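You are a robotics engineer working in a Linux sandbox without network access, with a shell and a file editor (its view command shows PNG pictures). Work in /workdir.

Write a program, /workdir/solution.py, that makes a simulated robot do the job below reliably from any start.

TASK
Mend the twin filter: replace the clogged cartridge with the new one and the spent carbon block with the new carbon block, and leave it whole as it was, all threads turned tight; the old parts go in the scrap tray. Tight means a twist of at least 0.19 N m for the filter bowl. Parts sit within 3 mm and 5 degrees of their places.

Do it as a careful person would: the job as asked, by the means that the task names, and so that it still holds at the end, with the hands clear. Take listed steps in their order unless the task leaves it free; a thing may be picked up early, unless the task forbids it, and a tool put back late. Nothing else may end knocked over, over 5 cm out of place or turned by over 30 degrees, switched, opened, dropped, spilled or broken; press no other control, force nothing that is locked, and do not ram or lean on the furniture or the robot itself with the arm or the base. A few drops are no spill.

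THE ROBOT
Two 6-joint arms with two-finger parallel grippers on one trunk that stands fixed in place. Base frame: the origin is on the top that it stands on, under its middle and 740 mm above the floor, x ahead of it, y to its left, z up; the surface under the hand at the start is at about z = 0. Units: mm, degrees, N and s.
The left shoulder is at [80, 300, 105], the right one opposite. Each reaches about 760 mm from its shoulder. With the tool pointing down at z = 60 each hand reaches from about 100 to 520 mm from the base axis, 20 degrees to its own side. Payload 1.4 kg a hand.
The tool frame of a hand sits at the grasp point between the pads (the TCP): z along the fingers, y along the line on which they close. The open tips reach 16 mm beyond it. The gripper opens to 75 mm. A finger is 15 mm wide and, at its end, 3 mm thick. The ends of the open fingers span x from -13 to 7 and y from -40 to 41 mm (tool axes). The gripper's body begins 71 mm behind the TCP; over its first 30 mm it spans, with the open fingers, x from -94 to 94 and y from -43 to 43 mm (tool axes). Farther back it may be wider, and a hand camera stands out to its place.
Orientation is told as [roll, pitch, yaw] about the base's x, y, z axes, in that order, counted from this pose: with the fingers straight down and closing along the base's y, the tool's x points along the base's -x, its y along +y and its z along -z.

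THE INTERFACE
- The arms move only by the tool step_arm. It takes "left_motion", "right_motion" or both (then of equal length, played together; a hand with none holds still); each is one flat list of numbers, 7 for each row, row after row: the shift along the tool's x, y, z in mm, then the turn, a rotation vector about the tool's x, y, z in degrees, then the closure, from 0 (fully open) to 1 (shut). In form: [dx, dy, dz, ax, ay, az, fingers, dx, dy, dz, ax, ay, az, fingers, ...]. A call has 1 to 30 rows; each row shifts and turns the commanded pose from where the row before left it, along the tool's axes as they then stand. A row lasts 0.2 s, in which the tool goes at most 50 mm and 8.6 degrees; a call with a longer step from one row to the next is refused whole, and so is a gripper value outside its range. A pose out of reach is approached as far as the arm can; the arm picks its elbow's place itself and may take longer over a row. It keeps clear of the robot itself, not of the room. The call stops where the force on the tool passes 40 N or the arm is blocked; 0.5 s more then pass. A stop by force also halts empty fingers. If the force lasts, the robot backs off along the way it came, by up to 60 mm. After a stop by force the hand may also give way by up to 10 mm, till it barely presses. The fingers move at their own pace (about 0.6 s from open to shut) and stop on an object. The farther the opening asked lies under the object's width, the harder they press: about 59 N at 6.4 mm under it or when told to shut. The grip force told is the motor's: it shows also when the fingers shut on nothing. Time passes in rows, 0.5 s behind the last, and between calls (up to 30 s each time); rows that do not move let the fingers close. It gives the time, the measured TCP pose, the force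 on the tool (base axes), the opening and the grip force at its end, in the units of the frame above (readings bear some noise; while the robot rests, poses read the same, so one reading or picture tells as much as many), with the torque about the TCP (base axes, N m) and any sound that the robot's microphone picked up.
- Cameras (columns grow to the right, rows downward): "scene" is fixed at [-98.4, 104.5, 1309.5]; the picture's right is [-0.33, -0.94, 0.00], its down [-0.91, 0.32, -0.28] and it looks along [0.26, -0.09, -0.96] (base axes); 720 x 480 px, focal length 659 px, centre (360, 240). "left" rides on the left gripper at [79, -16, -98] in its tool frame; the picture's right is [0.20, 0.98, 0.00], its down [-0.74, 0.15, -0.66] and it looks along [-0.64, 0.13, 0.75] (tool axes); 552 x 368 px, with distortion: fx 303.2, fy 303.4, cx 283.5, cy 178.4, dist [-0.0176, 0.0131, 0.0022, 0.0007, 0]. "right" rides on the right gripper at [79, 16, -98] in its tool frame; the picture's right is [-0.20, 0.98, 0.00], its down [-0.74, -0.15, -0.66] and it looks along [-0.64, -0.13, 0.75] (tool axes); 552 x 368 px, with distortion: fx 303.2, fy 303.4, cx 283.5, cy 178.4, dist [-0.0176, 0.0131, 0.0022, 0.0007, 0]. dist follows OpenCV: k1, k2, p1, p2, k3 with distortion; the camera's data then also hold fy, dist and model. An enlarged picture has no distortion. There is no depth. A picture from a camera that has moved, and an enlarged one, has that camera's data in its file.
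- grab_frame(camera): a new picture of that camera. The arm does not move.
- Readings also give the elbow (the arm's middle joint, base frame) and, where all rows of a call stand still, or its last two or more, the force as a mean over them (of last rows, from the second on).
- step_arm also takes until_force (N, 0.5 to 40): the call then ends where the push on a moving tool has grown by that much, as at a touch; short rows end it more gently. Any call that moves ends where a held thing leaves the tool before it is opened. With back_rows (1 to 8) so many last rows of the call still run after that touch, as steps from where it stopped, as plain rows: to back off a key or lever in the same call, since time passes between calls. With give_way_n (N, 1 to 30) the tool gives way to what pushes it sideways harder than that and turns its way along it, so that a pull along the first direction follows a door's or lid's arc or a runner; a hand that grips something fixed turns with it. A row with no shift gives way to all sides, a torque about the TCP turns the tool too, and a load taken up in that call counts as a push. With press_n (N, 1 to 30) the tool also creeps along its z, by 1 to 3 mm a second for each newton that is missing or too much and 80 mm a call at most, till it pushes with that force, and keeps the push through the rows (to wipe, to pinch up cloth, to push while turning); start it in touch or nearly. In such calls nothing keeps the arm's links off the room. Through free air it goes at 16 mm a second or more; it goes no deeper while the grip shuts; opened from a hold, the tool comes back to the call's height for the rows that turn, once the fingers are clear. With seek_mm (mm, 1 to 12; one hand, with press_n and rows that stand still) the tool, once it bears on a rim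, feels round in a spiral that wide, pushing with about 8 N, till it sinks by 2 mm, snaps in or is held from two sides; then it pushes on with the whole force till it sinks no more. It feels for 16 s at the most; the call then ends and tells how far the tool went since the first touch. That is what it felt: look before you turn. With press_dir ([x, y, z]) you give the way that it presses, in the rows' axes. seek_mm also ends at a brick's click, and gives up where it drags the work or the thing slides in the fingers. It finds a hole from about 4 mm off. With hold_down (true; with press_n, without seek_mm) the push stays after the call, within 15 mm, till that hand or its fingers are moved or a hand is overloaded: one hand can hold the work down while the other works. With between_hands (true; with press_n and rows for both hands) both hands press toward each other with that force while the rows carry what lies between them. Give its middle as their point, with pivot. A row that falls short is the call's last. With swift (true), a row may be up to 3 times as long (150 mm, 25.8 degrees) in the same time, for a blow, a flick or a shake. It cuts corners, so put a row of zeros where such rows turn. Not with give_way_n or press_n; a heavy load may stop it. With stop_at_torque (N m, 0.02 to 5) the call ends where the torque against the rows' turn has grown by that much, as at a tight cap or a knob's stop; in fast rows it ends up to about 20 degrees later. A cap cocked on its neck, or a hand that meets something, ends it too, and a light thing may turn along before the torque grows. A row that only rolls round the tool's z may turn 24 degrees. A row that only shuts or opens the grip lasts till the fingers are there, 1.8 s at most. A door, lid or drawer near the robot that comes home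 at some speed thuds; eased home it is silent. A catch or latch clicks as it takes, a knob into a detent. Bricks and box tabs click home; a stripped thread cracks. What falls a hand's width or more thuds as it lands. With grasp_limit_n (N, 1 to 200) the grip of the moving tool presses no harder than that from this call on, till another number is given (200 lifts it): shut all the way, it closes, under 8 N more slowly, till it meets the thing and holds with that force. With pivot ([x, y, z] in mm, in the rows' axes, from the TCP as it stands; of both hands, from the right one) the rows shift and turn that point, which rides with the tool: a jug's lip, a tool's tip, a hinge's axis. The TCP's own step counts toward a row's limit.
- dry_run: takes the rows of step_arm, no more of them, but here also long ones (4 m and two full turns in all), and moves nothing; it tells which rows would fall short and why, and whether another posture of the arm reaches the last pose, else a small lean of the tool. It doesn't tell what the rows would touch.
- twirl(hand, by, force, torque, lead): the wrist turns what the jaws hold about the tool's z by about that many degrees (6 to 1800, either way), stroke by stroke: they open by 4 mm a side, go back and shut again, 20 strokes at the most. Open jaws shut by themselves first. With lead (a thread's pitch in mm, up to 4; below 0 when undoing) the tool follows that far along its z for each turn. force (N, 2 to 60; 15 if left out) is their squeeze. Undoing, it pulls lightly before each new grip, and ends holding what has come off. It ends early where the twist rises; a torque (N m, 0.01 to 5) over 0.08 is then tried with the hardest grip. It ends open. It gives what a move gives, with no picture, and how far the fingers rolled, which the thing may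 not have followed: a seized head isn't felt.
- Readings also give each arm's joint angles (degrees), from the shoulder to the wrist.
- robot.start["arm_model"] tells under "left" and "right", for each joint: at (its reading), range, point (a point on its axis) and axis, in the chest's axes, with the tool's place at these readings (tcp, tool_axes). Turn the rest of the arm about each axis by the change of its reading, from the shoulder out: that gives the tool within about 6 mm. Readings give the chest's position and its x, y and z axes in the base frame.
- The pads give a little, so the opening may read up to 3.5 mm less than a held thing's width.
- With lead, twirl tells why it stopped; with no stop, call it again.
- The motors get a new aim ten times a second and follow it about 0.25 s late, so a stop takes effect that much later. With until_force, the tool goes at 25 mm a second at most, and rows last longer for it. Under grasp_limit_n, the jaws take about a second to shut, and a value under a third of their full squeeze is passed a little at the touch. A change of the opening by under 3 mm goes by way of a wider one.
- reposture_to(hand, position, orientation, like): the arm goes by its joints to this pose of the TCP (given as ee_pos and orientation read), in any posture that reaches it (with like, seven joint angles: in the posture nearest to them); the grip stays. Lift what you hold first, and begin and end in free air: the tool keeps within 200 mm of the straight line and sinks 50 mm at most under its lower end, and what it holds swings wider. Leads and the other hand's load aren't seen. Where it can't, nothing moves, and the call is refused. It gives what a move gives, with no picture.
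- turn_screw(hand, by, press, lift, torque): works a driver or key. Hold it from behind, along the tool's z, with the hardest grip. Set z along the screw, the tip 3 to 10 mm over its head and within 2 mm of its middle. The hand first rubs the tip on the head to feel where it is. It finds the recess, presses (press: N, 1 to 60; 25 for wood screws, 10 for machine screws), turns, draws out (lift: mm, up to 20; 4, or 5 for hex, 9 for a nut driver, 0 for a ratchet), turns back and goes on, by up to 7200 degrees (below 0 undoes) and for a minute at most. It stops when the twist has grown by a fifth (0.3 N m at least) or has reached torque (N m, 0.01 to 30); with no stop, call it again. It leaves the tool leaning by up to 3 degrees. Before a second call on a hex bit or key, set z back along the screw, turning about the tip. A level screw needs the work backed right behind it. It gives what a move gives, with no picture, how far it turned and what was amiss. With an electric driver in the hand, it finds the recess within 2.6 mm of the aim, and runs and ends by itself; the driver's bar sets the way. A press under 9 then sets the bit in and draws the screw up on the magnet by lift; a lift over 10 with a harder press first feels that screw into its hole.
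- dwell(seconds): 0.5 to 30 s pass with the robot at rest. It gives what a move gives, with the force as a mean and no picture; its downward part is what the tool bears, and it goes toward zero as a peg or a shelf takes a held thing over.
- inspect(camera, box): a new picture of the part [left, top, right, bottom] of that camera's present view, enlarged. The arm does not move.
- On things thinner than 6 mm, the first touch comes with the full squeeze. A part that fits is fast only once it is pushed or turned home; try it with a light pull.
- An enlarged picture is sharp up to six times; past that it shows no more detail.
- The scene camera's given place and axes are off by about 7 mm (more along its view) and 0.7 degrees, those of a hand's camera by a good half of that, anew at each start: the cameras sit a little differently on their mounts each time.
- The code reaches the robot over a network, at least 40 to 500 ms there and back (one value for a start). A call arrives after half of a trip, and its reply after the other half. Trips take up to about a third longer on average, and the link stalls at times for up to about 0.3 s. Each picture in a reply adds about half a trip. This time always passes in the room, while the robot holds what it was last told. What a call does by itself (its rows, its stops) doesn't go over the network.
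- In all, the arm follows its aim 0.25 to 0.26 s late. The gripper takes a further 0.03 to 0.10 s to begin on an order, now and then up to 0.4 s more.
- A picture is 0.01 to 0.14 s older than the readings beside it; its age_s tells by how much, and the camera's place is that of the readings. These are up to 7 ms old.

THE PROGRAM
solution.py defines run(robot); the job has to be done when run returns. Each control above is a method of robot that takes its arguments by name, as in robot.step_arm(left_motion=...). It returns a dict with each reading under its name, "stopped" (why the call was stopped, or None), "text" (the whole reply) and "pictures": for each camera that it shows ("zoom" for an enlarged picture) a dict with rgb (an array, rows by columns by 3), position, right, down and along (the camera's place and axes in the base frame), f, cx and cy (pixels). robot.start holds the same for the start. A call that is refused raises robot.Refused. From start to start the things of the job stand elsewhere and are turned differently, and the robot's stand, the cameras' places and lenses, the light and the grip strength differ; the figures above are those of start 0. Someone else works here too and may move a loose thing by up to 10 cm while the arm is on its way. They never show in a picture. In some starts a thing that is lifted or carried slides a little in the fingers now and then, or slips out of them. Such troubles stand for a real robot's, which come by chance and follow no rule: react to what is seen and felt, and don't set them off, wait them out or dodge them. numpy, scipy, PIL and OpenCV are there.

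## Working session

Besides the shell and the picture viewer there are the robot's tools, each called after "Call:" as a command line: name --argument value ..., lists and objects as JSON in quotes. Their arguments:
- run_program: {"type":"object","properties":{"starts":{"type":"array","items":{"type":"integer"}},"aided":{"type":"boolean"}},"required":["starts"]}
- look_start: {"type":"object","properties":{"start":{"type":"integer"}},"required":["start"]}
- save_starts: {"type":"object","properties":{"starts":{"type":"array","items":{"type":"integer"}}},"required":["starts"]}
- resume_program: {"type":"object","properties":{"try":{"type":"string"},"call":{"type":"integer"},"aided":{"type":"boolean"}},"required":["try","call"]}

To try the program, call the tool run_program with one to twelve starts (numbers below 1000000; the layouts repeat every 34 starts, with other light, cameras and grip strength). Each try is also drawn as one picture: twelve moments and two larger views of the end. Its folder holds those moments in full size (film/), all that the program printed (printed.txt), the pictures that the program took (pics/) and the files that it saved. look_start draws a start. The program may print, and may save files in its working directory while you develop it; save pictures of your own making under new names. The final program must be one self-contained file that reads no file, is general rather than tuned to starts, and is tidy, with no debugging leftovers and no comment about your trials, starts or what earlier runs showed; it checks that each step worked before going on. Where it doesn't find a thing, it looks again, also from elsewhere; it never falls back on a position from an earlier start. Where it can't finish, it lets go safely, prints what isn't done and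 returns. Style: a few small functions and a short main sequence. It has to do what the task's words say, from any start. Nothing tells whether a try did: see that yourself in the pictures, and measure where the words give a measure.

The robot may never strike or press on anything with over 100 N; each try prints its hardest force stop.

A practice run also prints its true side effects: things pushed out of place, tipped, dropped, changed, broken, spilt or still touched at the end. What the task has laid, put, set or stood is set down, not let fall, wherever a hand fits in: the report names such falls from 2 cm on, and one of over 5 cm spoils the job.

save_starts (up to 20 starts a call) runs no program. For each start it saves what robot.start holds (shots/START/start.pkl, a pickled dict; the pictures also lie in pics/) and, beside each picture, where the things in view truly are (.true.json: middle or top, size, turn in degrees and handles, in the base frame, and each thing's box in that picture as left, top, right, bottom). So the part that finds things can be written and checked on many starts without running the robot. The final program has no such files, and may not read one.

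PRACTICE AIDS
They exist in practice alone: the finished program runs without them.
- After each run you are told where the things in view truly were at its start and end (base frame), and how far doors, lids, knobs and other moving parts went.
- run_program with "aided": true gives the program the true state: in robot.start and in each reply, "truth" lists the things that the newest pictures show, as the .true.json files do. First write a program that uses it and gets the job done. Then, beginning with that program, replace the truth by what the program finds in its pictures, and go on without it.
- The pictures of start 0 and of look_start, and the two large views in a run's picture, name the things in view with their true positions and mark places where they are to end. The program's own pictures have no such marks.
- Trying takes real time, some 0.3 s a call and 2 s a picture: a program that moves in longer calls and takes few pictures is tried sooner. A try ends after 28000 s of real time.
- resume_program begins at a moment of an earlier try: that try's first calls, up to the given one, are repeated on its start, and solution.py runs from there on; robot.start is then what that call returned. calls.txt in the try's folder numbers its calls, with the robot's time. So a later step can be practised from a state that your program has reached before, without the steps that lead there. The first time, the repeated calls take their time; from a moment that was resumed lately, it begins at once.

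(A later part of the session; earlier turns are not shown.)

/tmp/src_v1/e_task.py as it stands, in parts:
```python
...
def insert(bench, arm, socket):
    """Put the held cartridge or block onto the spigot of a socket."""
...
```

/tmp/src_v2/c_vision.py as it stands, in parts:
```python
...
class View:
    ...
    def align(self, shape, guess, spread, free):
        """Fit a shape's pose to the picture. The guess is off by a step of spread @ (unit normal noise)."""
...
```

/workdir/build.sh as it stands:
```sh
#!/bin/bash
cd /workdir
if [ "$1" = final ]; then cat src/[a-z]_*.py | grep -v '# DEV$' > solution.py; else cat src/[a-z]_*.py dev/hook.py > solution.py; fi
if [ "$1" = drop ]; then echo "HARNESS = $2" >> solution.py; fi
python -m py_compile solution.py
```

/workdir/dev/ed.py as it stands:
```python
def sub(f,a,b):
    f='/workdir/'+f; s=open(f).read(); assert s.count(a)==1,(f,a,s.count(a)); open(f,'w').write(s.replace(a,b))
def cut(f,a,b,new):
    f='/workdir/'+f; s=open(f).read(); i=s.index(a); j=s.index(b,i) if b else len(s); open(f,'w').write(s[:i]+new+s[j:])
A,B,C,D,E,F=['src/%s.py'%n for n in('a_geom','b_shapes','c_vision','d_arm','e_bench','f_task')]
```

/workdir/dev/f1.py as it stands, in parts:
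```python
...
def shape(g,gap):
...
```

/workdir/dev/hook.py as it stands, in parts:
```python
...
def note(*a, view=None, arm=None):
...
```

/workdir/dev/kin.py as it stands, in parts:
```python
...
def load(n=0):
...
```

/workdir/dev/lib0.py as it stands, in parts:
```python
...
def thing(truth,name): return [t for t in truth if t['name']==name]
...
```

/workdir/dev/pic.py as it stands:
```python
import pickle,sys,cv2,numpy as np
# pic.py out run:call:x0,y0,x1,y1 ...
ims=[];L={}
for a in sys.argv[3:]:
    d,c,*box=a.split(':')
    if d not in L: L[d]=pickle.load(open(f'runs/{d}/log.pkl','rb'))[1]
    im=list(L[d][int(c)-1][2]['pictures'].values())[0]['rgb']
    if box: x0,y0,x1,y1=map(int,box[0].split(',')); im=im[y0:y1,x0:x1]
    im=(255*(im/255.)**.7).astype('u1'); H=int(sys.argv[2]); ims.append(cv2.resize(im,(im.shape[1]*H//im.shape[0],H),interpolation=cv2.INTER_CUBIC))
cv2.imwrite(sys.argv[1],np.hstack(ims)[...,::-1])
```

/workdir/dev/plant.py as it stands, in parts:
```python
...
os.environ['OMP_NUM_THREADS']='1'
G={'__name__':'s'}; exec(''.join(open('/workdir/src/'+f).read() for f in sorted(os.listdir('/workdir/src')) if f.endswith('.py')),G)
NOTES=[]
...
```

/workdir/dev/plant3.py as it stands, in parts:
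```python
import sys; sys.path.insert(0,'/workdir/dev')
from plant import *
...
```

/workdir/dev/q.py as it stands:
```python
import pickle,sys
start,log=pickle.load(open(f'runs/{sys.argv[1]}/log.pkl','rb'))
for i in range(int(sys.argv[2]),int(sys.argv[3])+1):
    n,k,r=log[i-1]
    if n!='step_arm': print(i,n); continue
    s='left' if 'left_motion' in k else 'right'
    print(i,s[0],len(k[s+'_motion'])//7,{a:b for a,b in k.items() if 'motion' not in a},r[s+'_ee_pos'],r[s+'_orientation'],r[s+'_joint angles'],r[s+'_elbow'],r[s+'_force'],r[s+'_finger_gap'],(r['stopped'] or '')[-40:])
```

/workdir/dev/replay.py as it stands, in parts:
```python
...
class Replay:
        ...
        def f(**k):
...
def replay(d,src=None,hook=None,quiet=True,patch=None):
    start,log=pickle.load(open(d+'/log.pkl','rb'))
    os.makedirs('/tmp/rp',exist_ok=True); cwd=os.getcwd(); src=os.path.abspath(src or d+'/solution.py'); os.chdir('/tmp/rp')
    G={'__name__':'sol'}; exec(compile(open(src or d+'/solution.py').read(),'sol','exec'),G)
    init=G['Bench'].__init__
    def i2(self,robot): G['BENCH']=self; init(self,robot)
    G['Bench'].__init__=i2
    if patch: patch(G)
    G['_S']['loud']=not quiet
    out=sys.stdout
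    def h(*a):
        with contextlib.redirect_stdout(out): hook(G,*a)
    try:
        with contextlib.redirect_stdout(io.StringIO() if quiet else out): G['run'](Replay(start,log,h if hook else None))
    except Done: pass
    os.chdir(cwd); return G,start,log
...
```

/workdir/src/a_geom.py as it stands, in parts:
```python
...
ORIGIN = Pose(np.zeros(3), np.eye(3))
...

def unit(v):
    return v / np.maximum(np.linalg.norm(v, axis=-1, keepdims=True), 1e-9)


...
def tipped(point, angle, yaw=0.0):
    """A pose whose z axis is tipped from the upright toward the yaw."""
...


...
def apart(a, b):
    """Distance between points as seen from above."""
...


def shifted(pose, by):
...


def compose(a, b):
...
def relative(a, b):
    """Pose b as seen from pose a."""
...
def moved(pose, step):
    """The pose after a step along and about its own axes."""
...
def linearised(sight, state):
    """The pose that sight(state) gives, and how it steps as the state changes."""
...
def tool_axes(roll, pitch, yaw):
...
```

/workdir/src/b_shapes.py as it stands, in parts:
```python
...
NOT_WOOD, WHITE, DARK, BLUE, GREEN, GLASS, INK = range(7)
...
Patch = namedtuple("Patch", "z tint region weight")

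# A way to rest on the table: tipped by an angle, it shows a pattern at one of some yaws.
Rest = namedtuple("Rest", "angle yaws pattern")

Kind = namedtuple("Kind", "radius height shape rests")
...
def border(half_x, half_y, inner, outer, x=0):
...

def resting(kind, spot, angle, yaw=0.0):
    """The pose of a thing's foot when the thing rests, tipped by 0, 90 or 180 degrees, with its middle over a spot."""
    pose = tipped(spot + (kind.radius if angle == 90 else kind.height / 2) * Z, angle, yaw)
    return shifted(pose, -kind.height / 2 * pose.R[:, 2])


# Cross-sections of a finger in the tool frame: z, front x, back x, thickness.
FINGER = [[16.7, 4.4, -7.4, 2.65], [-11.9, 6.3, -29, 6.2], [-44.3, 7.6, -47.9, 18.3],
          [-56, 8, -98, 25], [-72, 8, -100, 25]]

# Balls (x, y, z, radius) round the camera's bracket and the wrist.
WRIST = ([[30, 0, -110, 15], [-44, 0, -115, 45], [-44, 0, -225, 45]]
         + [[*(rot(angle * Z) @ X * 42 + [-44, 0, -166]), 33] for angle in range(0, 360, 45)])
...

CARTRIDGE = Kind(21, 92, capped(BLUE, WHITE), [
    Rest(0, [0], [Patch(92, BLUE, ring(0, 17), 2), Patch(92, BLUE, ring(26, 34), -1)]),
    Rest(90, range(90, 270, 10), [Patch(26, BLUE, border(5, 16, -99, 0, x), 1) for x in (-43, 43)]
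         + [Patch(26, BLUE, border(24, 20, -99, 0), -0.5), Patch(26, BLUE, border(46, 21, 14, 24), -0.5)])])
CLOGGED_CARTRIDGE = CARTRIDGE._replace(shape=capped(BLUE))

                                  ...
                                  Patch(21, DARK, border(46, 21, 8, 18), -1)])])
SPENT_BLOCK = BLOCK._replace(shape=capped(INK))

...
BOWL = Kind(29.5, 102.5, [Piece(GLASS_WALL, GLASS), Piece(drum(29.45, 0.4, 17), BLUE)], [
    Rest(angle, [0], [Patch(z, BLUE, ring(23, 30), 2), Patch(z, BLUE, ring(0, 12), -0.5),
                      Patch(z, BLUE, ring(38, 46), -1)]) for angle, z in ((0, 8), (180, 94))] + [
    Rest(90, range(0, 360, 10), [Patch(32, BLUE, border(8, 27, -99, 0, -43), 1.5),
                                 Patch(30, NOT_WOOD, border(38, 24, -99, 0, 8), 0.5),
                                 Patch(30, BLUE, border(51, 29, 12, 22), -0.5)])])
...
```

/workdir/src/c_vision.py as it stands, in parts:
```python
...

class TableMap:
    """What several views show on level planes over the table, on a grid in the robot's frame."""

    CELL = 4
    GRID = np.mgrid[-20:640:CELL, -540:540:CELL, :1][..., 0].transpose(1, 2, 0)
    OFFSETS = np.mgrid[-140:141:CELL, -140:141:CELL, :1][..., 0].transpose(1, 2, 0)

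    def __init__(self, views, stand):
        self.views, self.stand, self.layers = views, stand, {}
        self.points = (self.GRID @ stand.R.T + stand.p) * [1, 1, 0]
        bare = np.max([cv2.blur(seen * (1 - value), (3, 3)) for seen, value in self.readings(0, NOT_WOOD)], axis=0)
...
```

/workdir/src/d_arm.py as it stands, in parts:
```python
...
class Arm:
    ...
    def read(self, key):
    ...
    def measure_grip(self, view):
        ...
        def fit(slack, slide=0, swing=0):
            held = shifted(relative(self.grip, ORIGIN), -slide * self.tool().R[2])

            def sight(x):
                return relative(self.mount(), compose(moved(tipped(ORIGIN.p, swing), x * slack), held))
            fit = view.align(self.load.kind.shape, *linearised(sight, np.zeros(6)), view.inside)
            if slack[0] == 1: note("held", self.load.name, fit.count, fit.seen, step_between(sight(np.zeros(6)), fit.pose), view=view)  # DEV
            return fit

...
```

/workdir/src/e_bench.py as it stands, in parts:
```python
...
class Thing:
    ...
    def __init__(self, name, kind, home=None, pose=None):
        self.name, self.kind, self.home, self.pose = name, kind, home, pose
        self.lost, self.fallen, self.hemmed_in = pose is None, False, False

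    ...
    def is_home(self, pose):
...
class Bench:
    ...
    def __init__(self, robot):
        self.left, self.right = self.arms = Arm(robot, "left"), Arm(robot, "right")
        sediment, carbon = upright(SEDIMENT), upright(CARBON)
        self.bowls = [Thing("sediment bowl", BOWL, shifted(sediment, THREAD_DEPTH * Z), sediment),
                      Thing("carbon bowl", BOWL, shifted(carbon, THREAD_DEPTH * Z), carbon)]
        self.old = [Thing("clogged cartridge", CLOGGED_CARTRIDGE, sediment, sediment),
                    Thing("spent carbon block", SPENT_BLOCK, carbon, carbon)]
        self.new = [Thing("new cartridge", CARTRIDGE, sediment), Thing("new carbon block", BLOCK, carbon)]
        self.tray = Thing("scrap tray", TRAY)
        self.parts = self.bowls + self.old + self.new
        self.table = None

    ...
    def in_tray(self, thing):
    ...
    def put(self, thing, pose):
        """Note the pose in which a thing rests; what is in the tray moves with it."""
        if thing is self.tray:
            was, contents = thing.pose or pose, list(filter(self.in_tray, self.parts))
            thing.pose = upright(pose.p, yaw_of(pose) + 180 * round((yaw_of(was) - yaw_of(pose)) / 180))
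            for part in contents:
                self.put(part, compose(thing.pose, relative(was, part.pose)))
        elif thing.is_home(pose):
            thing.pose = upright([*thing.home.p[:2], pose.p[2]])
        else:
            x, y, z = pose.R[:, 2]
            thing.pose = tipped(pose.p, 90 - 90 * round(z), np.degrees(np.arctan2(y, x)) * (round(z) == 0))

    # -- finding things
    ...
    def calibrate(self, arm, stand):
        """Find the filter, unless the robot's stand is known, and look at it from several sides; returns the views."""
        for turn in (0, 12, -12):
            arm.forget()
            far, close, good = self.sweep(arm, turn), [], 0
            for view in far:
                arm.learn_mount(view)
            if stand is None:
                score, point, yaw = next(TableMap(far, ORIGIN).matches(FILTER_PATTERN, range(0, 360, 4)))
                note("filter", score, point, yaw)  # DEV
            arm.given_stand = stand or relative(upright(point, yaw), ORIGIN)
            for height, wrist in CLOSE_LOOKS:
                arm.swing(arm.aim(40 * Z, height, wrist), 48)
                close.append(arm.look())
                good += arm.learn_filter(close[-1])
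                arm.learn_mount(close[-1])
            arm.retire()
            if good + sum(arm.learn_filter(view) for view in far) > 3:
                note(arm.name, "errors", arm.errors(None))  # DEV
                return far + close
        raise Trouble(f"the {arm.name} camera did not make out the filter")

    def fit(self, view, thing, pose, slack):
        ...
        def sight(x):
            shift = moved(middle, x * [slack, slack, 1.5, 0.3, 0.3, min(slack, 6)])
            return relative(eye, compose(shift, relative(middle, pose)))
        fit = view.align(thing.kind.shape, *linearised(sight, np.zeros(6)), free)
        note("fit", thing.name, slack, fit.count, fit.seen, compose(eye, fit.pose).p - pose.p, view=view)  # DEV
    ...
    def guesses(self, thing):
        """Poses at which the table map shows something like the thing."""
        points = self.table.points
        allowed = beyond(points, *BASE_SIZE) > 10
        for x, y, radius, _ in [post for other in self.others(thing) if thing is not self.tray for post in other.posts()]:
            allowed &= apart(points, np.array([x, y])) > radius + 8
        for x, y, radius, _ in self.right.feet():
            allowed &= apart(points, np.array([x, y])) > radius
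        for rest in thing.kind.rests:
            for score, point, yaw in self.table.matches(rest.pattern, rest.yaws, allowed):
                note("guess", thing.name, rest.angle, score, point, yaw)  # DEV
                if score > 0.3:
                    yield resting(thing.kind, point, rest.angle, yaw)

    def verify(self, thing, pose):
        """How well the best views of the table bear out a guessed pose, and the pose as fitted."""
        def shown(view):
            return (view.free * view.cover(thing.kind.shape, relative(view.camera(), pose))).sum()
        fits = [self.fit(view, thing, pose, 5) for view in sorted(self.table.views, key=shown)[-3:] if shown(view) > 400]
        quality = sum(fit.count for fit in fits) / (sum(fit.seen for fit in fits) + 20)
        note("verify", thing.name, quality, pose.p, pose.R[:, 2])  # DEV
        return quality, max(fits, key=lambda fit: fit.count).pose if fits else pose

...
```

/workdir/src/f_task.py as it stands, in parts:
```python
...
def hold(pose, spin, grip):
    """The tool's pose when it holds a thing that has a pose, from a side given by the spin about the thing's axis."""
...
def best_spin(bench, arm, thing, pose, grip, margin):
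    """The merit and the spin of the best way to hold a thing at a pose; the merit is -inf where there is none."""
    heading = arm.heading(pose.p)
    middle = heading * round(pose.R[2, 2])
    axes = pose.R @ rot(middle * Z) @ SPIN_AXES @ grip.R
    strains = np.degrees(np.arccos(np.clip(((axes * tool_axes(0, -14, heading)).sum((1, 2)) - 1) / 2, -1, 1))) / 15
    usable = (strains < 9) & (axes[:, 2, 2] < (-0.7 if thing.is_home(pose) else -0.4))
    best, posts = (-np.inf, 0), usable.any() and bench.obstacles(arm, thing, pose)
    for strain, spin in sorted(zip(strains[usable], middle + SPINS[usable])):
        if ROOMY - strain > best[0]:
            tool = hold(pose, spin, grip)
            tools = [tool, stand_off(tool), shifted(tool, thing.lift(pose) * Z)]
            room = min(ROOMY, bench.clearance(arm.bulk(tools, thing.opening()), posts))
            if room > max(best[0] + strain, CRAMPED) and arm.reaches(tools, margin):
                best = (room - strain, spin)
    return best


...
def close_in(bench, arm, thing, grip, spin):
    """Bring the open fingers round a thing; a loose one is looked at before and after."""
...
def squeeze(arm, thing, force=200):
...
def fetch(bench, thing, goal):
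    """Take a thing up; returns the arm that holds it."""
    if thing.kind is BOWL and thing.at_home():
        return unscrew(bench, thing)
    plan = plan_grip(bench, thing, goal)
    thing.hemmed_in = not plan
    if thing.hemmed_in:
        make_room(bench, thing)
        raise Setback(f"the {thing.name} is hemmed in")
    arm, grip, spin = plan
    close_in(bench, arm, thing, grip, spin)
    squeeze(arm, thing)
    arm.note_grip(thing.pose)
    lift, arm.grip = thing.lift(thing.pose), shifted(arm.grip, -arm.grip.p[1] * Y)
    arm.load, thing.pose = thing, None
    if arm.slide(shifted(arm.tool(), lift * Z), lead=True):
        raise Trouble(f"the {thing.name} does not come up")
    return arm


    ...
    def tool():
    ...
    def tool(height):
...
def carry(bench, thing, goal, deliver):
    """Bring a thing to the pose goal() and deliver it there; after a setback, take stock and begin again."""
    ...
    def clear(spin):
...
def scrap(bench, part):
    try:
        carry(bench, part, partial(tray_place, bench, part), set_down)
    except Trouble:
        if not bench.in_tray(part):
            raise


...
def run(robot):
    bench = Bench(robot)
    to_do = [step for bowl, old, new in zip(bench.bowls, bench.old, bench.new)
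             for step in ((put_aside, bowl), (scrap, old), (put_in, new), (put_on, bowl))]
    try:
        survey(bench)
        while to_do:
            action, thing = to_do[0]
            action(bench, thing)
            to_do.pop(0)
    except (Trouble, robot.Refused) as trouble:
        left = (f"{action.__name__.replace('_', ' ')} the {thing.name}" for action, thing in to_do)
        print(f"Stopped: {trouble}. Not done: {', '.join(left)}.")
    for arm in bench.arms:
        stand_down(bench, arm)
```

View /workdir/t.png

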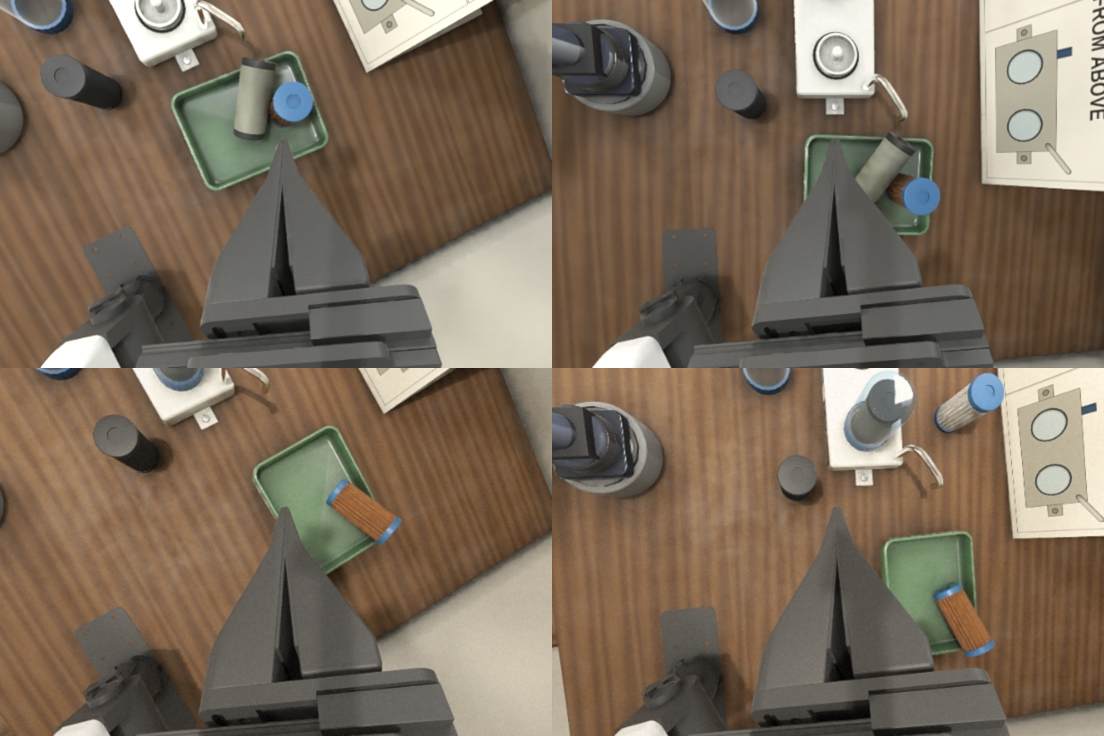

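```bash
cd /workdir && awk '($1>=168 && $1<=224)' runs/025_start1/notes.txt | grep -v "learn\|guess\|stroke \|verify\| 5 [0-9. ]*\[\| 14 \| held " | cut -c1-150; python dev/q.py 025_start1 176 187 | grep -v grab| cut -c1-190;  python dev/q.py 025_start1 219 223 | grep -v grab| cut -c1-190; python dev/pic.py t.png 368 025_start1:179 025_start1:222
```

```text
 168   266 SPOT new cartridge 0.84 [286.5 351.3  20.2] [-0.9  0.4  0. ]
 168   266 PLAN new cartridge left -52 (22, 0) 15.53 -4.07 1
 173   280 fit new cartridge 4 116.00 129.00 [ 1.2 -2.7  5.3] #119
 173   280 END new cartridge True 0.65 True
 173   280 SETBACK the new cartridge is not as it seemed
 174   282 PLAN new cartridge left 104 (52, 3) 15.67 -15.77 2
 179   301 fit new cartridge 4 80.15 125.25 [ 0.2  0.1 -0.4] #121
 182   305 fit new cartridge 4 81.73 146.31 [-0.   0.7 -2.3] #123
 185   310 left stopped  the arm was blocked (forearm on something outside) [-0.1, 0.3, 0.3] [-0.01, 0.01, 0.03]
 186   311 squeeze 0.00 40.00 [0.1, -1.7, 5.4]
 187   312 SETBACK the fingers missed the new cartridge
 211   343 SPOT new cartridge 0.77 [294.4 362.3  19.5] [-1.   0.1  0. ]
 211   343 PLAN new cartridge left -52 (22, 0) 16.18 -1.95 1
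 216   357 fit new cartridge 4 107.45 126.22 [2.3 0.4 5. ] #144
 216   357 END new cartridge True 0.68 True
 216   357 SETBACK the new cartridge is not as it seemed
 217   359 PLAN new cartridge left 122 (72, 1) 16.39 -9.41 2
 222   378 fit new cartridge 4 37.70 66.00 [-2.5 -1.4 -1.3] #146
 223   382 left stopped  the force on the tool changed by as much as was asked [0.2, -0.3, 0.4] [0.02, 0.04, 0.0]
 223   382 SETBACK the fingers met something on their way to the new cartridge
176 l 2 {} [544.2, 373.1, 255.7] [14.2, -35.2, -30.2] [-9.1, 36.2, 0.0, 29.9, 77.3, 80.5, -31.7] [234.0, 328.1, 318.0] [0.2, 0.3, 0.2] 59.9 
177 l 5 {} [540.9, 375.5, 83.0] [0.6, -18.2, -23.7] [-9.4, 45.2, 0.0, 50.6, 68.5, 80.6, -31.7] [265.0, 334.2, 291.1] [5.4, 0.8, 1.1] 59.9 
178 l 1 {} [540.1, 374.3, 81.4] [0.4, -18.0, -23.7] [-9.3, 45.3, 0.0, 50.9, 68.4, 80.7, -31.7] [265.1, 332.9, 290.7] [0.4, 0.2, -0.6] 59.9 
180 l 4 {'until_force': 12} [546.8, 373.2, 58.4] [1.7, -21.1, -22.8] [-9.2, 42.2, 0.0, 61.9, 56.9, 80.5, -30.1] [254.9, 332.1, 300.8] [-2.6, -2.8, 6.1] 59.6 
181 l 1 {} [546.7, 373.2, 58.4] [1.7, -21.1, -22.8] [-9.2, 42.2, 0.0, 61.9, 56.9, 80.5, -30.1] [254.9, 332.1, 300.8] [-1.3, -2.0, 6.1] 59.6 
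183 l 3 {} [547.1, 374.5, 54.5] [2.2, -21.2, -23.0] [-9.2, 42.0, 0.0, 63.2, 55.5, 80.8, -30.2] [254.1, 331.0, 301.1] [-9.1, -3.6, 10.3] 59.2 
184 l 2 {} [547.2, 373.6, 52.6] [2.2, -20.9, -23.7] [-9.1, 42.4, 0.0, 62.9, 55.7, 80.7, -30.8] [255.2, 331.2, 300.2] [-8.5, -3.7, 8.0] 59.2 
185 l 2 {} [545.6, 373.3, 59.1] [2.2, -21.0, -22.8] [-9.1, 41.7, 0.0, 62.6, 56.6, 80.9, -30.0] [253.0, 331.1, 302.1] [-0.1, 0.3, 0.3] 59.9 e commanded pose is now the measured one
186 l 1 {'grasp_limit_n': 200} [550.8, 374.0, 63.9] [3.0, -22.3, -23.7] [-9.1, 41.5, 0.0, 62.2, 55.8, 80.7, -30.6] [252.1, 331.0, 303.0] [0.1, -1.7, 5.4] 0.0 
187 l 1 {'grasp_limit_n': 200} [548.7, 372.0, 58.8] [2.1, -21.7, -23.5] [-9.0, 41.8, 0.0, 62.5, 56.0, 80.4, -30.5] [254.0, 331.0, 301.9] [-0.8, -1.5, 4.1] 59.9 
219 l 1 {} [531.0, 389.7, 249.6] [0.0, -37.7, -5.6] [-13.4, 32.8, 0.0, 36.9, 74.1, 78.5, -15.2] [218.8, 338.2, 326.9] [-5.1, -1.0, -3.4] 59.9 
220 l 6 {} [540.7, 392.3, 127.0] [2.5, -42.3, -7.4] [-13.4, 20.4, 0.0, 87.3, 31.2, 78.6, -15.6] [169.0, 326.0, 353.0] [-1.0, 0.6, 10.4] 59.9 
221 l 1 {} [540.5, 392.4, 126.4] [2.5, -42.2, -7.4] [-13.4, 20.4, 0.0, 87.3, 31.3, 78.6, -15.6] [169.2, 326.0, 351.9] [-2.4, 0.0, 9.2] 59.9 
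223 l 7 {'until_force': 12} [539.9, 392.4, 128.9] [4.3, -44.5, -8.5] [-13.2, 18.3, 0.0, 90.9, 27.2, 79.1, -15.6] [159.9, 324.0, 355.9] [0.2, -0.3, 0.4] 59.9 row's line, as far along as the t
```

View /workdir/t.png

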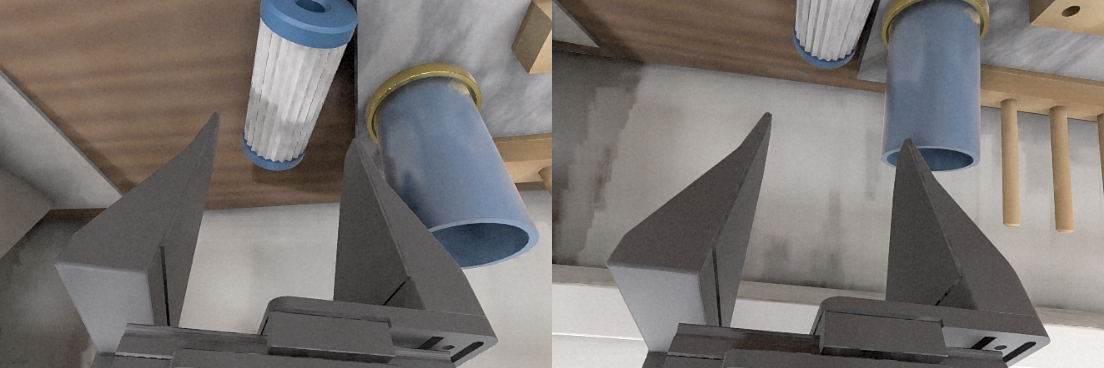

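```bash
cd /workdir && python - <<'E'
import sys; sys.path.insert(0,'dev')
from ed import *
sub(B,'''# A way to rest on the table: tipped by an angle, it shows a pattern at one of some yaws.
Rest = namedtuple("Rest", "angle yaws pattern")
''','''# A way to rest on the table: tipped by one of some angles, it shows a pattern at one of some yaws.
Rest = namedtuple("Rest", "angles yaws pattern")
LYING = (90, 70, 110)
''')
cut(B,'def resting(','# Cross-sections','''def resting(kind, spot, angle, yaw=0.0):
    """The pose of a thing's foot when the thing rests, tipped by an angle, with its middle over a spot."""
    pose = tipped(spot, angle, yaw)
    height = kind.radius * abs(pose.R[2, 0]) + kind.height / 2 * abs(pose.R[2, 2])
    return shifted(pose, height * Z - kind.height / 2 * pose.R[:, 2])


def leans(pose):
    return 0.15 < abs(pose.R[2, 2]) < 0.9


''')
s=open(B).read().replace('Rest(0, ','Rest([0], ').replace('Rest(90, ','Rest(LYING, ').replace('Rest(angle, ','Rest([angle], '); open(B,'w').write(s)
sub(B,"Patch(26, BLUE, border(5, 16, -99, 0, x), 1)","Patch(30, BLUE, border(5, 16, -99, 0, x), 1)")
sub(E,'''            x, y, z = pose.R[:, 2]
            thing.pose = tipped(pose.p, 90 - 90 * round(z), np.degrees(np.arctan2(y, x)) * (round(z) == 0))''','''            x, y, z = pose.R[:, 2]
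            angle = np.degrees(np.arccos(z if leans(pose) else round(z)))
            thing.pose = tipped(pose.p, angle, np.degrees(np.arctan2(y, x)) * (abs(z) < 0.9))''')
sub(E,'''            shift = moved(middle, x * [slack, slack, 1.5, 0.3, 0.3, min(slack, 6)])
            return relative(eye, compose(shift, relative(middle, pose)))
        fit = view.align(thing.kind.shape, *linearised(sight, np.zeros(6)), free)''','''            shift = moved(middle, x * [slack, slack, *((4, 4, 4) if leans(pose) else (1.5, 0.3, 0.3)), min(slack, 6)])
            return relative(eye, compose(shift, relative(middle, pose)))
        fit = view.fit(thing.kind, sight, free)''')
sub(D,'''            fit = view.align(self.load.kind.shape, *linearised(sight, np.zeros(6)), view.inside)''','''            fit = view.fit(self.load.kind, sight, view.inside)''')
sub(C,'''

class TableMap:''','''
    def fit(self, kind, sight, free):
        """Fit a thing whose pose is sight(unit normal noise); the end cap nearer to the camera hides the rest."""
        guess, spread = linearised(sight, np.zeros(6))
        from_below = kind is not BOWL and relative(guess, ORIGIN).p[2] < 0
        return self.align(kind.shape[::-1] if from_below else kind.shape, guess, spread, free)


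class TableMap:''')
sub(E,'''                note("guess", thing.name, rest.angle, score, point, yaw)  # DEV
                if score > 0.3:
                    yield resting(thing.kind, point, rest.angle, yaw)''','''                note("guess", thing.name, rest.angles, score, point, yaw)  # DEV
                if score > 0.22:
                    yield from (resting(thing.kind, point, angle, yaw) for angle in rest.angles)''')
sub(E,'''        return quality, max(fits,''','''        return quality - 0.06 * leans(pose), max(fits,''')
sub(E,"self.lost, self.fallen, self.hemmed_in = pose is None, False, False","self.lost, self.fallen, self.hemmed_in, self.tried = pose is None, False, False, []")
sub(F,'''    strains = np.degrees(np.arccos(np.clip(((axes * tool_axes(0, -14, heading)).sum((1, 2)) - 1) / 2, -1, 1))) / 15
    usable = (strains < 9) & (axes[:, 2, 2] < (-0.7 if thing.is_home(pose) else -0.4))
''','''    strains = turn_between(axes, tool_axes(0, -14, heading)) / 15
    usable = (strains < 9) & (axes[:, 2, 2] < (-0.7 if thing.is_home(pose) else -0.4))
    strains += sum(8 * (turn_between(axes, tool.R) < 20) for tool in thing.tried if apart(tool.p, pose.p) < 100)
''')
sub(A,'''def unit(v):''','''def turn_between(a, b):
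    """The angle between sets of axes."""
    return np.degrees(np.arccos(np.clip(((a * b).sum((-2, -1)) - 1) / 2, -1, 1)))


def unit(v):''')
sub(F,'''    arm, grip, spin = plan
    close_in(bench, arm, thing, grip, spin)
    squeeze(arm, thing)
''','''    arm, grip, spin = plan
    thing.tried.append(hold(thing.pose, spin, grip))
    close_in(bench, arm, thing, grip, spin)
    squeeze(arm, thing)
    thing.tried.clear()
''')
sub(F,'''    try:
        carry(bench, part, partial(tray_place, bench, part), set_down)''','''    try:
        if not bench.in_tray(part):
            carry(bench, part, partial(tray_place, bench, part), set_down)''')
sub(F,'''(put_on, bowl))]
''','''(put_on, bowl))]
    to_do += [(scrap, old) for old in bench.old]
''')
sub(F,"for action, thing in to_do)","for action, thing in dict.fromkeys(to_do))")
E
./build.sh; cat > dev/refind.py <<'E'
"""refind.py RUN N: replay the run's own program up to its setback at call N, then run the present find_lost on the logged sweeps."""
import sys; sys.path.insert(0,'/workdir/dev')
from replay import *
import numpy as np,time
d,n=sys.argv[1],int(sys.argv[2])
N={'__name__':'s'}; exec(''.join(open('/workdir/src/'+f).read() for f in sorted(os.listdir('/workdir/src')) if f.endswith('.py')),N)
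N['note']=lambda *a,**k: a[0] in ('guess','SPOT') or a[0]=='verify' and a[2]>.25 and print(*a,file=sys.stderr) if a[0]!='SPOT' else print(*a,file=sys.stderr)
def patch(G):
    G['_draw']=lambda v: v.rgb
    spot=G['Bench'].spot
    def sp(self,thing):
        if len(G['_S']['robot'].log)<n or not thing.lost: return spot(self,thing)
        b=N['Bench'].__new__(N['Bench']); b.__dict__.update(self.__dict__)
        for v in b.table.views: v.__class__=N['View']
        b.table=N['TableMap'](b.table.views,b.table.stand)
        thing.kind={'new cartridge':N['CARTRIDGE'],'clogged cartridge':N['CLOGGED_CARTRIDGE'],'spent carbon block':N['SPENT_BLOCK'],'new carbon block':N['BLOCK']}.get(thing.name,N['BOWL'])
        t=time.time(); print(b.spot(thing),time.time()-t,'TRUE',[(np.array(x['centre'])-G['_S']['O'],x['tilt']) for x in G['_S']['robot'].truth if x['name']==thing.name or 'bowl' in thing.name and 'bowl' in x['name']],file=sys.stderr); raise Done
    G['Bench'].spot=sp
replay('runs/'+d,patch=patch)
E
(python dev/refind.py 025_start8 110 2>&1 | cut -c1-130 > /tmp/a.txt &  python dev/refind.py 025_start7 374 2>&1 | cut -c1-130 > /tmp/b.txt; wait); cat /tmp/a.txt /tmp/b.txt; (python dev/refind.py 025_start7 255 2>&1 | cut -c1-180 > /tmp/a.txt &  python dev/refind.py 024_start5 334 2>&1 | cut -c1-130 > /tmp/b.txt; wait); cat /tmp/a.txt /tmp/b.txt
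```

```text
verify clogged cartridge 0.31801343 [ 135.6 -361.3   21. ] [-0.3  0.9  0. ]
verify clogged cartridge 0.70849967 [ 134.7 -358.7   51.2] [-0.3  0.9 -0.3]
verify clogged cartridge 0.27973333 [  99.1 -278.5   51.2] [-0.3  0.9 -0.3]
SPOT clogged cartridge 0.6484996700286865 [ 120.8 -317.1   36.7] [-0.4  0.9 -0.2]
True 0.7783536911010742 TRUE [(array([ 121., -316.,   37.]), 72)]
verify spent carbon block 0.26562056 [-150.3 -293.    19.7] [-0.9 -0.   0.3]
verify spent carbon block 0.33637416 [  91.7 -161.1   21. ] [-0.6 -0.8  0. ]
verify spent carbon block 0.29371384 [  89.9 -163.3   19.7] [-0.6 -0.7  0.3]
verify spent carbon block 0.5786935 [  89.9 -163.3   51.2] [-0.6 -0.7 -0.3]
SPOT spent carbon block 0.5186935091018676 [  54.7 -197.1   33.7] [-0.5 -0.8 -0.3]
True 0.8318445682525635 TRUE [(array([  54., -196.,   38.]), 72)]
verify carbon bowl 0.33247432 [  0.  -52.   34.5] [0. 0. 1.]
False 0.6987617015838623 TRUE [(array([ 0., 52., 80.]), 0), (array([  0., -52.,  86.]), 0)]
verify spent carbon block 0.6170365 [ -60.  -382.4   21. ] [-0.5 -0.9  0. ]
verify spent carbon block 0.3469802 [ -61.4 -384.8   19.7] [-0.5 -0.8  0.3]
verify spent carbon block 0.44912082 [ -61.4 -384.8   51.2] [-0.5 -0.8 -0.3]
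SPOT spent carbon block 0.6170365214347839 [ -82.5 -419.4   20.7] [-0.5 -0.9  0. ]
True 0.630439281463623 TRUE [(array([ -83., -415.,   21.]), 90)]
```

```bash
cd /workdir; ls; cat build.sh; wc -l src/*.py dev/hook.py; ls runs 2>/dev/null | tail -20
```

```text
__pycache__
build.sh
dev
m0.png
m1.png
m2.png
m3.png
m4.png
m5.png
pics
runs
shots
solution.py
src
start0
t.png
tab.py
#!/bin/bash
cd /workdir
if [ "$1" = final ]; then cat src/[a-z]_*.py | grep -v '# DEV$' > solution.py; else cat src/[a-z]_*.py dev/hook.py > solution.py; fi
if [ "$1" = drop ]; then echo "HARNESS = $2" >> solution.py; fi
python -m py_compile solution.py
  147 src/a_geom.py
  129 src/b_shapes.py
  185 src/c_vision.py
  288 src/d_arm.py
  245 src/e_bench.py
  440 src/f_task.py
   78 dev/hook.py
 1512 total
021_start10
021_start38
021_start7
021_start9
022_start0
022_start1
022_start2
022_start3
023_start0
023_start1
023_start2
023_start4
024_start0
024_start1
024_start5
024_start6
025_start0
025_start1
025_start7
025_start8
```

```bash
cd /workdir; cat src/a_geom.py src/b_shapes.py
```

```text
"""Mend the twin filter: swap its cartridge and its carbon block and screw both bowls tight.

Each arm finds the filter with its hand camera and calibrates itself on it. From then on all places
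are kept in the filter's frame: origin on the table under its middle, y toward the sediment bowl.
Units are mm, degrees, N and N m.
"""
from collections import namedtuple
from contextlib import suppress
from functools import cache, partial, reduce
from itertools import product, takewhile
from operator import itemgetter

import cv2
import numpy as np
from scipy.optimize import least_squares


class Trouble(Exception):
    """The job can't go on."""


class Setback(Trouble):
    """A step has to be begun again."""


# ---------------------------------------------------------------- geometry

Pose = namedtuple("Pose", "p R")
X, Y, Z = np.eye(3)
ORIGIN = Pose(np.zeros(3), np.eye(3))
first = itemgetter(0)


def rot(vector):
    return cv2.Rodrigues(np.radians(np.asarray(vector, float)))[0]


def rotvec(matrix):
    return np.degrees(cv2.Rodrigues(matrix)[0].ravel())


def turn_between(a, b):
    """The angle between sets of axes."""
    return np.degrees(np.arccos(np.clip(((a * b).sum((-2, -1)) - 1) / 2, -1, 1)))


def unit(v):
    return v / np.maximum(np.linalg.norm(v, axis=-1, keepdims=True), 1e-9)


def ramp(x, low, high):
    return np.clip((x - low) / (high - low), 0, 1)


def upright(point, yaw=0.0):
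    return Pose(np.asarray(point, float), rot(yaw * Z))


def tipped(point, angle, yaw=0.0):
    """A pose whose z axis is tipped from the upright toward the yaw."""
    return Pose(np.asarray(point, float), rot(yaw * Z) @ rot(angle * Y))


def yaw_of(pose, near=0):
    return near + (np.degrees(np.arctan2(-pose.R[0, 1], pose.R[1, 1])) - near + 180) % 360 - 180


def apart(a, b):
    """Distance between points as seen from above."""
    return np.linalg.norm(a[..., :2] - b[..., :2], axis=-1)


def shifted(pose, by):
    return Pose(pose.p + by, pose.R)


def compose(a, b):
    return Pose(a.p + a.R @ b.p, a.R @ b.R)


def relative(a, b):
    """Pose b as seen from pose a."""
    return Pose(a.R.T @ (b.p - a.p), a.R.T @ b.R)


def moved(pose, step):
    """The pose after a step along and about its own axes."""
    return compose(pose, Pose(step[:3], rot(step[3:])))


def step_between(a, b):
    """The step that moves pose a onto pose b."""
    between = relative(a, b)
    return np.concatenate([between.p, rotvec(between.R)])


def jacobian(function, x, step=0.01):
    base = function(x)
    return base, np.stack([(function(x + step * e) - base) / step for e in np.eye(len(x))], -1)


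def linearised(sight, state):
    """The pose that sight(state) gives, and how it steps as the state changes."""
    pose = sight(state)
    return pose, jacobian(lambda x: step_between(pose, sight(x)), state)[1]


def tool_axes(roll, pitch, yaw):
    return rot(yaw * Z) @ rot(pitch * Y) @ rot(roll * X) @ np.diag([-1.0, 1.0, -1.0])


class Chain:
    """Kinematics of one arm."""

    JOINTS = [0, 1, 3, 4, 5, 6]

    def __init__(self, model, chest):
        self.rest = np.array(model["at"])[self.JOINTS]
        self.low, self.high = np.array(model["range"])[self.JOINTS].T
        self.points = np.array(model["point"])[self.JOINTS] + chest
        self.axes = unit(np.array(model["axis"])[self.JOINTS])
        self.tool = Pose(np.array(model["tcp"]) + chest, rot(rotvec(np.array(model["tool_axes"]).T)))

    def links(self, q):
        """Tool pose, and the place and direction of each joint's axis."""
        link, points, axes = ORIGIN, [], []
        for point, axis, angle in zip(self.points, self.axes, q - self.rest):
            turn = rot(axis * angle)
            link = compose(link, Pose(point - turn @ point, turn))
            points.append(link.p + link.R @ point)
            axes.append(link.R @ axis)
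        return compose(link, self.tool), np.array(points), np.array(axes)

    def forward(self, q):
        return self.links(q)[0]

    def inverse(self, pose, q):
        """Joint angles near q that give the pose, or None."""
        for _ in range(20):
            tool, points, axes = self.links(q)
            miss = np.concatenate([pose.p - tool.p, rotvec(pose.R @ tool.R.T)])
            if np.abs(miss).max() < 0.02:
                return q
            rates = np.vstack([np.radians(np.cross(axes, tool.p - points)).T, axes.T])
            step = np.linalg.lstsq(rates, miss, rcond=1e-4)[0]
            q = q + step * min(1, 30 / np.abs(step).max())
        return None


# ---------------------------------------------------------------- what things look like

NOT_WOOD, WHITE, DARK, BLUE, GREEN, GLASS, INK = range(7)

# A shape is a list of convex pieces; each hides the outlines of those before it.
Piece = namedtuple("Piece", "cloud tint")

# A pattern is a list of level regions that should (weight > 0) or should not have a tint.
Patch = namedtuple("Patch", "z tint region weight")

# A way to rest on the table: tipped by one of some angles, it shows a pattern at one of some yaws.
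Rest = namedtuple("Rest", "angles yaws pattern")
LYING = (90, 70, 110)

Kind = namedtuple("Kind", "radius height shape rests")


def drum(radius, low, high):
    angles = np.linspace(0, 2 * np.pi, 48, endpoint=False)
    return np.array([[radius * np.cos(a), radius * np.sin(a), z] for z in (low, high) for a in angles])


def rounded_box(half_x, half_y, height, radius):
    ball = [tipped(ORIGIN.p, *angles).R[:, 2] for angles in product(np.linspace(0, 180, 9), np.arange(0, 360, 22.5))]
    corners = np.array([[x * (half_x - radius), y * (half_y - radius), z]
                        for x in (-1, 1) for y in (-1, 1) for z in (radius, height - radius)])
    return np.unique((corners[:, None] + radius * np.array(ball)).reshape(-1, 3).round(3), axis=0)


def beyond(points, half_x, half_y):
    """How far points lie outside a rectangle, as seen from above."""
    return np.maximum(abs(points[..., 0]) - half_x, abs(points[..., 1]) - half_y)


def ring(inner, outer, centre=ORIGIN.p):
    return lambda points: abs(2 * apart(points, centre) - inner - outer) <= outer - inner


def border(half_x, half_y, inner, outer, x=0):
    return lambda points: abs(2 * beyond(points - x * X, half_x, half_y) - inner - outer) <= outer - inner


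def placed(shape, pose):
    return [Piece(piece.cloud @ pose.R.T + pose.p, piece.tint) for piece in shape]


def resting(kind, spot, angle, yaw=0.0):
    """The pose of a thing's foot when the thing rests, tipped by an angle, with its middle over a spot."""
    pose = tipped(spot, angle, yaw)
    height = kind.radius * abs(pose.R[2, 0]) + kind.height / 2 * abs(pose.R[2, 2])
    return shifted(pose, height * Z - kind.height / 2 * pose.R[:, 2])


def leans(pose):
    return 0.15 < abs(pose.R[2, 2]) < 0.9


# Cross-sections of a finger in the tool frame: z, front x, back x, thickness.
FINGER = [[16.7, 4.4, -7.4, 2.65], [-11.9, 6.3, -29, 6.2], [-44.3, 7.6, -47.9, 18.3],
          [-56, 8, -98, 25], [-72, 8, -100, 25]]

# Balls (x, y, z, radius) round the camera's bracket and the wrist.
WRIST = ([[30, 0, -110, 15], [-44, 0, -115, 45], [-44, 0, -225, 45]]
         + [[*(rot(angle * Z) @ X * 42 + [-44, 0, -166]), 33] for angle in range(0, 360, 45)])


def fingers(gap, sections=len(FINGER)):
    corners = np.array([[[[x, side * (gap / 2 + y), z] for x in (front, back) for y in (0, thick)]
                         for z, front, back, thick in FINGER[:sections]] for side in (-1, 1)])
    return [Piece(np.vstack(pair), NOT_WOOD) for finger in corners for pair in zip(finger, finger[1:])]


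@cache
def finger_skin(gap):
    """Points all over both fingers and in their way as they shut, as balls of no size."""
    sections = FINGER + [np.mean(pair, axis=0) for pair in zip(FINGER, FINGER[1:3])]
    return np.array([[x, side * (gap / 2 + y), z, 0] for z, front, back, thick in sections
                     for x, side, y in product(np.linspace(back, front, 4), (-1, 1), (-8, -4, 0, thick))])


def capped(tint, body=None):
    return [Piece(drum(20.9, 0, 7), tint), Piece(drum(20.3, 8, 85), body), Piece(drum(20.9, 84.7, 92), tint)]


CARTRIDGE = Kind(21, 92, capped(BLUE, WHITE), [
    Rest([0], [0], [Patch(92, BLUE, ring(0, 17), 2), Patch(92, BLUE, ring(26, 34), -1)]),
    Rest(LYING, range(90, 270, 10), [Patch(30, BLUE, border(5, 16, -99, 0, x), 1) for x in (-43, 43)]
         + [Patch(26, BLUE, border(24, 20, -99, 0), -0.5), Patch(26, BLUE, border(46, 21, 14, 24), -0.5)])])
CLOGGED_CARTRIDGE = CARTRIDGE._replace(shape=capped(BLUE))

BLOCK = Kind(21, 92, [Piece(drum(20.7, 0, 92), INK)], [
    Rest([0], [0], [Patch(z, DARK, ring(0, 16), 1) for z in (10, 50, 92)]
         + [Patch(z, DARK, ring(27, 35), -1) for z in (10, 92)]),
    Rest(LYING, range(90, 270, 10), [Patch(21, DARK, border(46, 21, -99, -3), 1),
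                                  Patch(21, DARK, border(46, 21, 8, 18), -1)])])
SPENT_BLOCK = BLOCK._replace(shape=capped(INK))

GLASS_WALL = np.vstack([drum(19.15 + 9 * np.cos(a), 17, 92.6 + 9 * np.sin(a)) for a in np.radians([0, 22, 45, 67, 90])])
BOWL = Kind(29.5, 102.5, [Piece(GLASS_WALL, GLASS), Piece(drum(29.45, 0.4, 17), BLUE)], [
    Rest([angle], [0], [Patch(z, BLUE, ring(23, 30), 2), Patch(z, BLUE, ring(0, 12), -0.5),
                      Patch(z, BLUE, ring(38, 46), -1)]) for angle, z in ((0, 8), (180, 94))] + [
    Rest(LYING, range(0, 360, 10), [Patch(32, BLUE, border(8, 27, -99, 0, -43), 1.5),
                                 Patch(30, NOT_WOOD, border(38, 24, -99, 0, 8), 0.5),
                                 Patch(30, BLUE, border(51, 29, 12, 22), -0.5)])])

TRAY_SIZE, TRAY_FLOOR = (85, 65), 4
TRAY_RIM = rounded_box(*TRAY_SIZE, 30, 12) * [1, 1, 0]
TRAY = Kind(107, 30, [Piece(np.vstack([TRAY_RIM + 3 * Z, TRAY_RIM + 29 * Z]), GREEN)], [
    Rest([0], range(0, 180, 5), [Patch(28, GREEN, border(*TRAY_SIZE, -99, -3), 1),
                               Patch(28, GREEN, border(*TRAY_SIZE, 3, 15), -1)])])

SEDIMENT, CARBON = np.array([0, 52, 28.0]), np.array([0, -52, 28.0])
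THREAD_PITCH, THREAD_DEPTH, TIGHT = 3.0, 6.5, 0.19

BASE_SIZE = (50, 100)
FILTER_SHAPE = ([Piece(rounded_box(11.8, 122, 5.2, 0), NOT_WOOD), Piece(rounded_box(50.15, 100.1, 28, 4.7), NOT_WOOD)]
                + placed(BOWL.shape, upright(CARBON)) + placed(BOWL.shape + CARTRIDGE.shape[2:], upright(SEDIMENT)))
FILTER_PATTERN = [
    Patch(28, NOT_WOOD, border(*BASE_SIZE, -99, -3), 1), Patch(28, WHITE, border(*BASE_SIZE, -16, -4), 1),
    Patch(14, NOT_WOOD, border(*BASE_SIZE, 8, 22), -1.5), Patch(14, BLUE, ring(0, 7, 60 * X + 60 * Y), 0.2),
    Patch(36, BLUE, ring(22, 30, SEDIMENT), 0.5), Patch(36, BLUE, ring(22, 30, CARBON), 0.5),
    Patch(120, BLUE, ring(0, 18, SEDIMENT), 0.5), Patch(120, BLUE, ring(0, 18, CARBON), -0.5)]

# Fixed obstacles as upright posts (x, y, radius, top): the filter's in its own frame, the robot's in its own.
FITTINGS = [(37, -91, 5, 105), (46, -106, 8, 112), (56, -122, 8, 112), (64, -135, 8, 108), (60, 60, 9, 22)]
ROBOT_FEET = [(0, 0, 58, 65), (0, 0, 46, 115), (-25, 0, 43, 220), (60, 300, 68, 160), (60, -300, 68, 160)]
WALL_Y = -515
```

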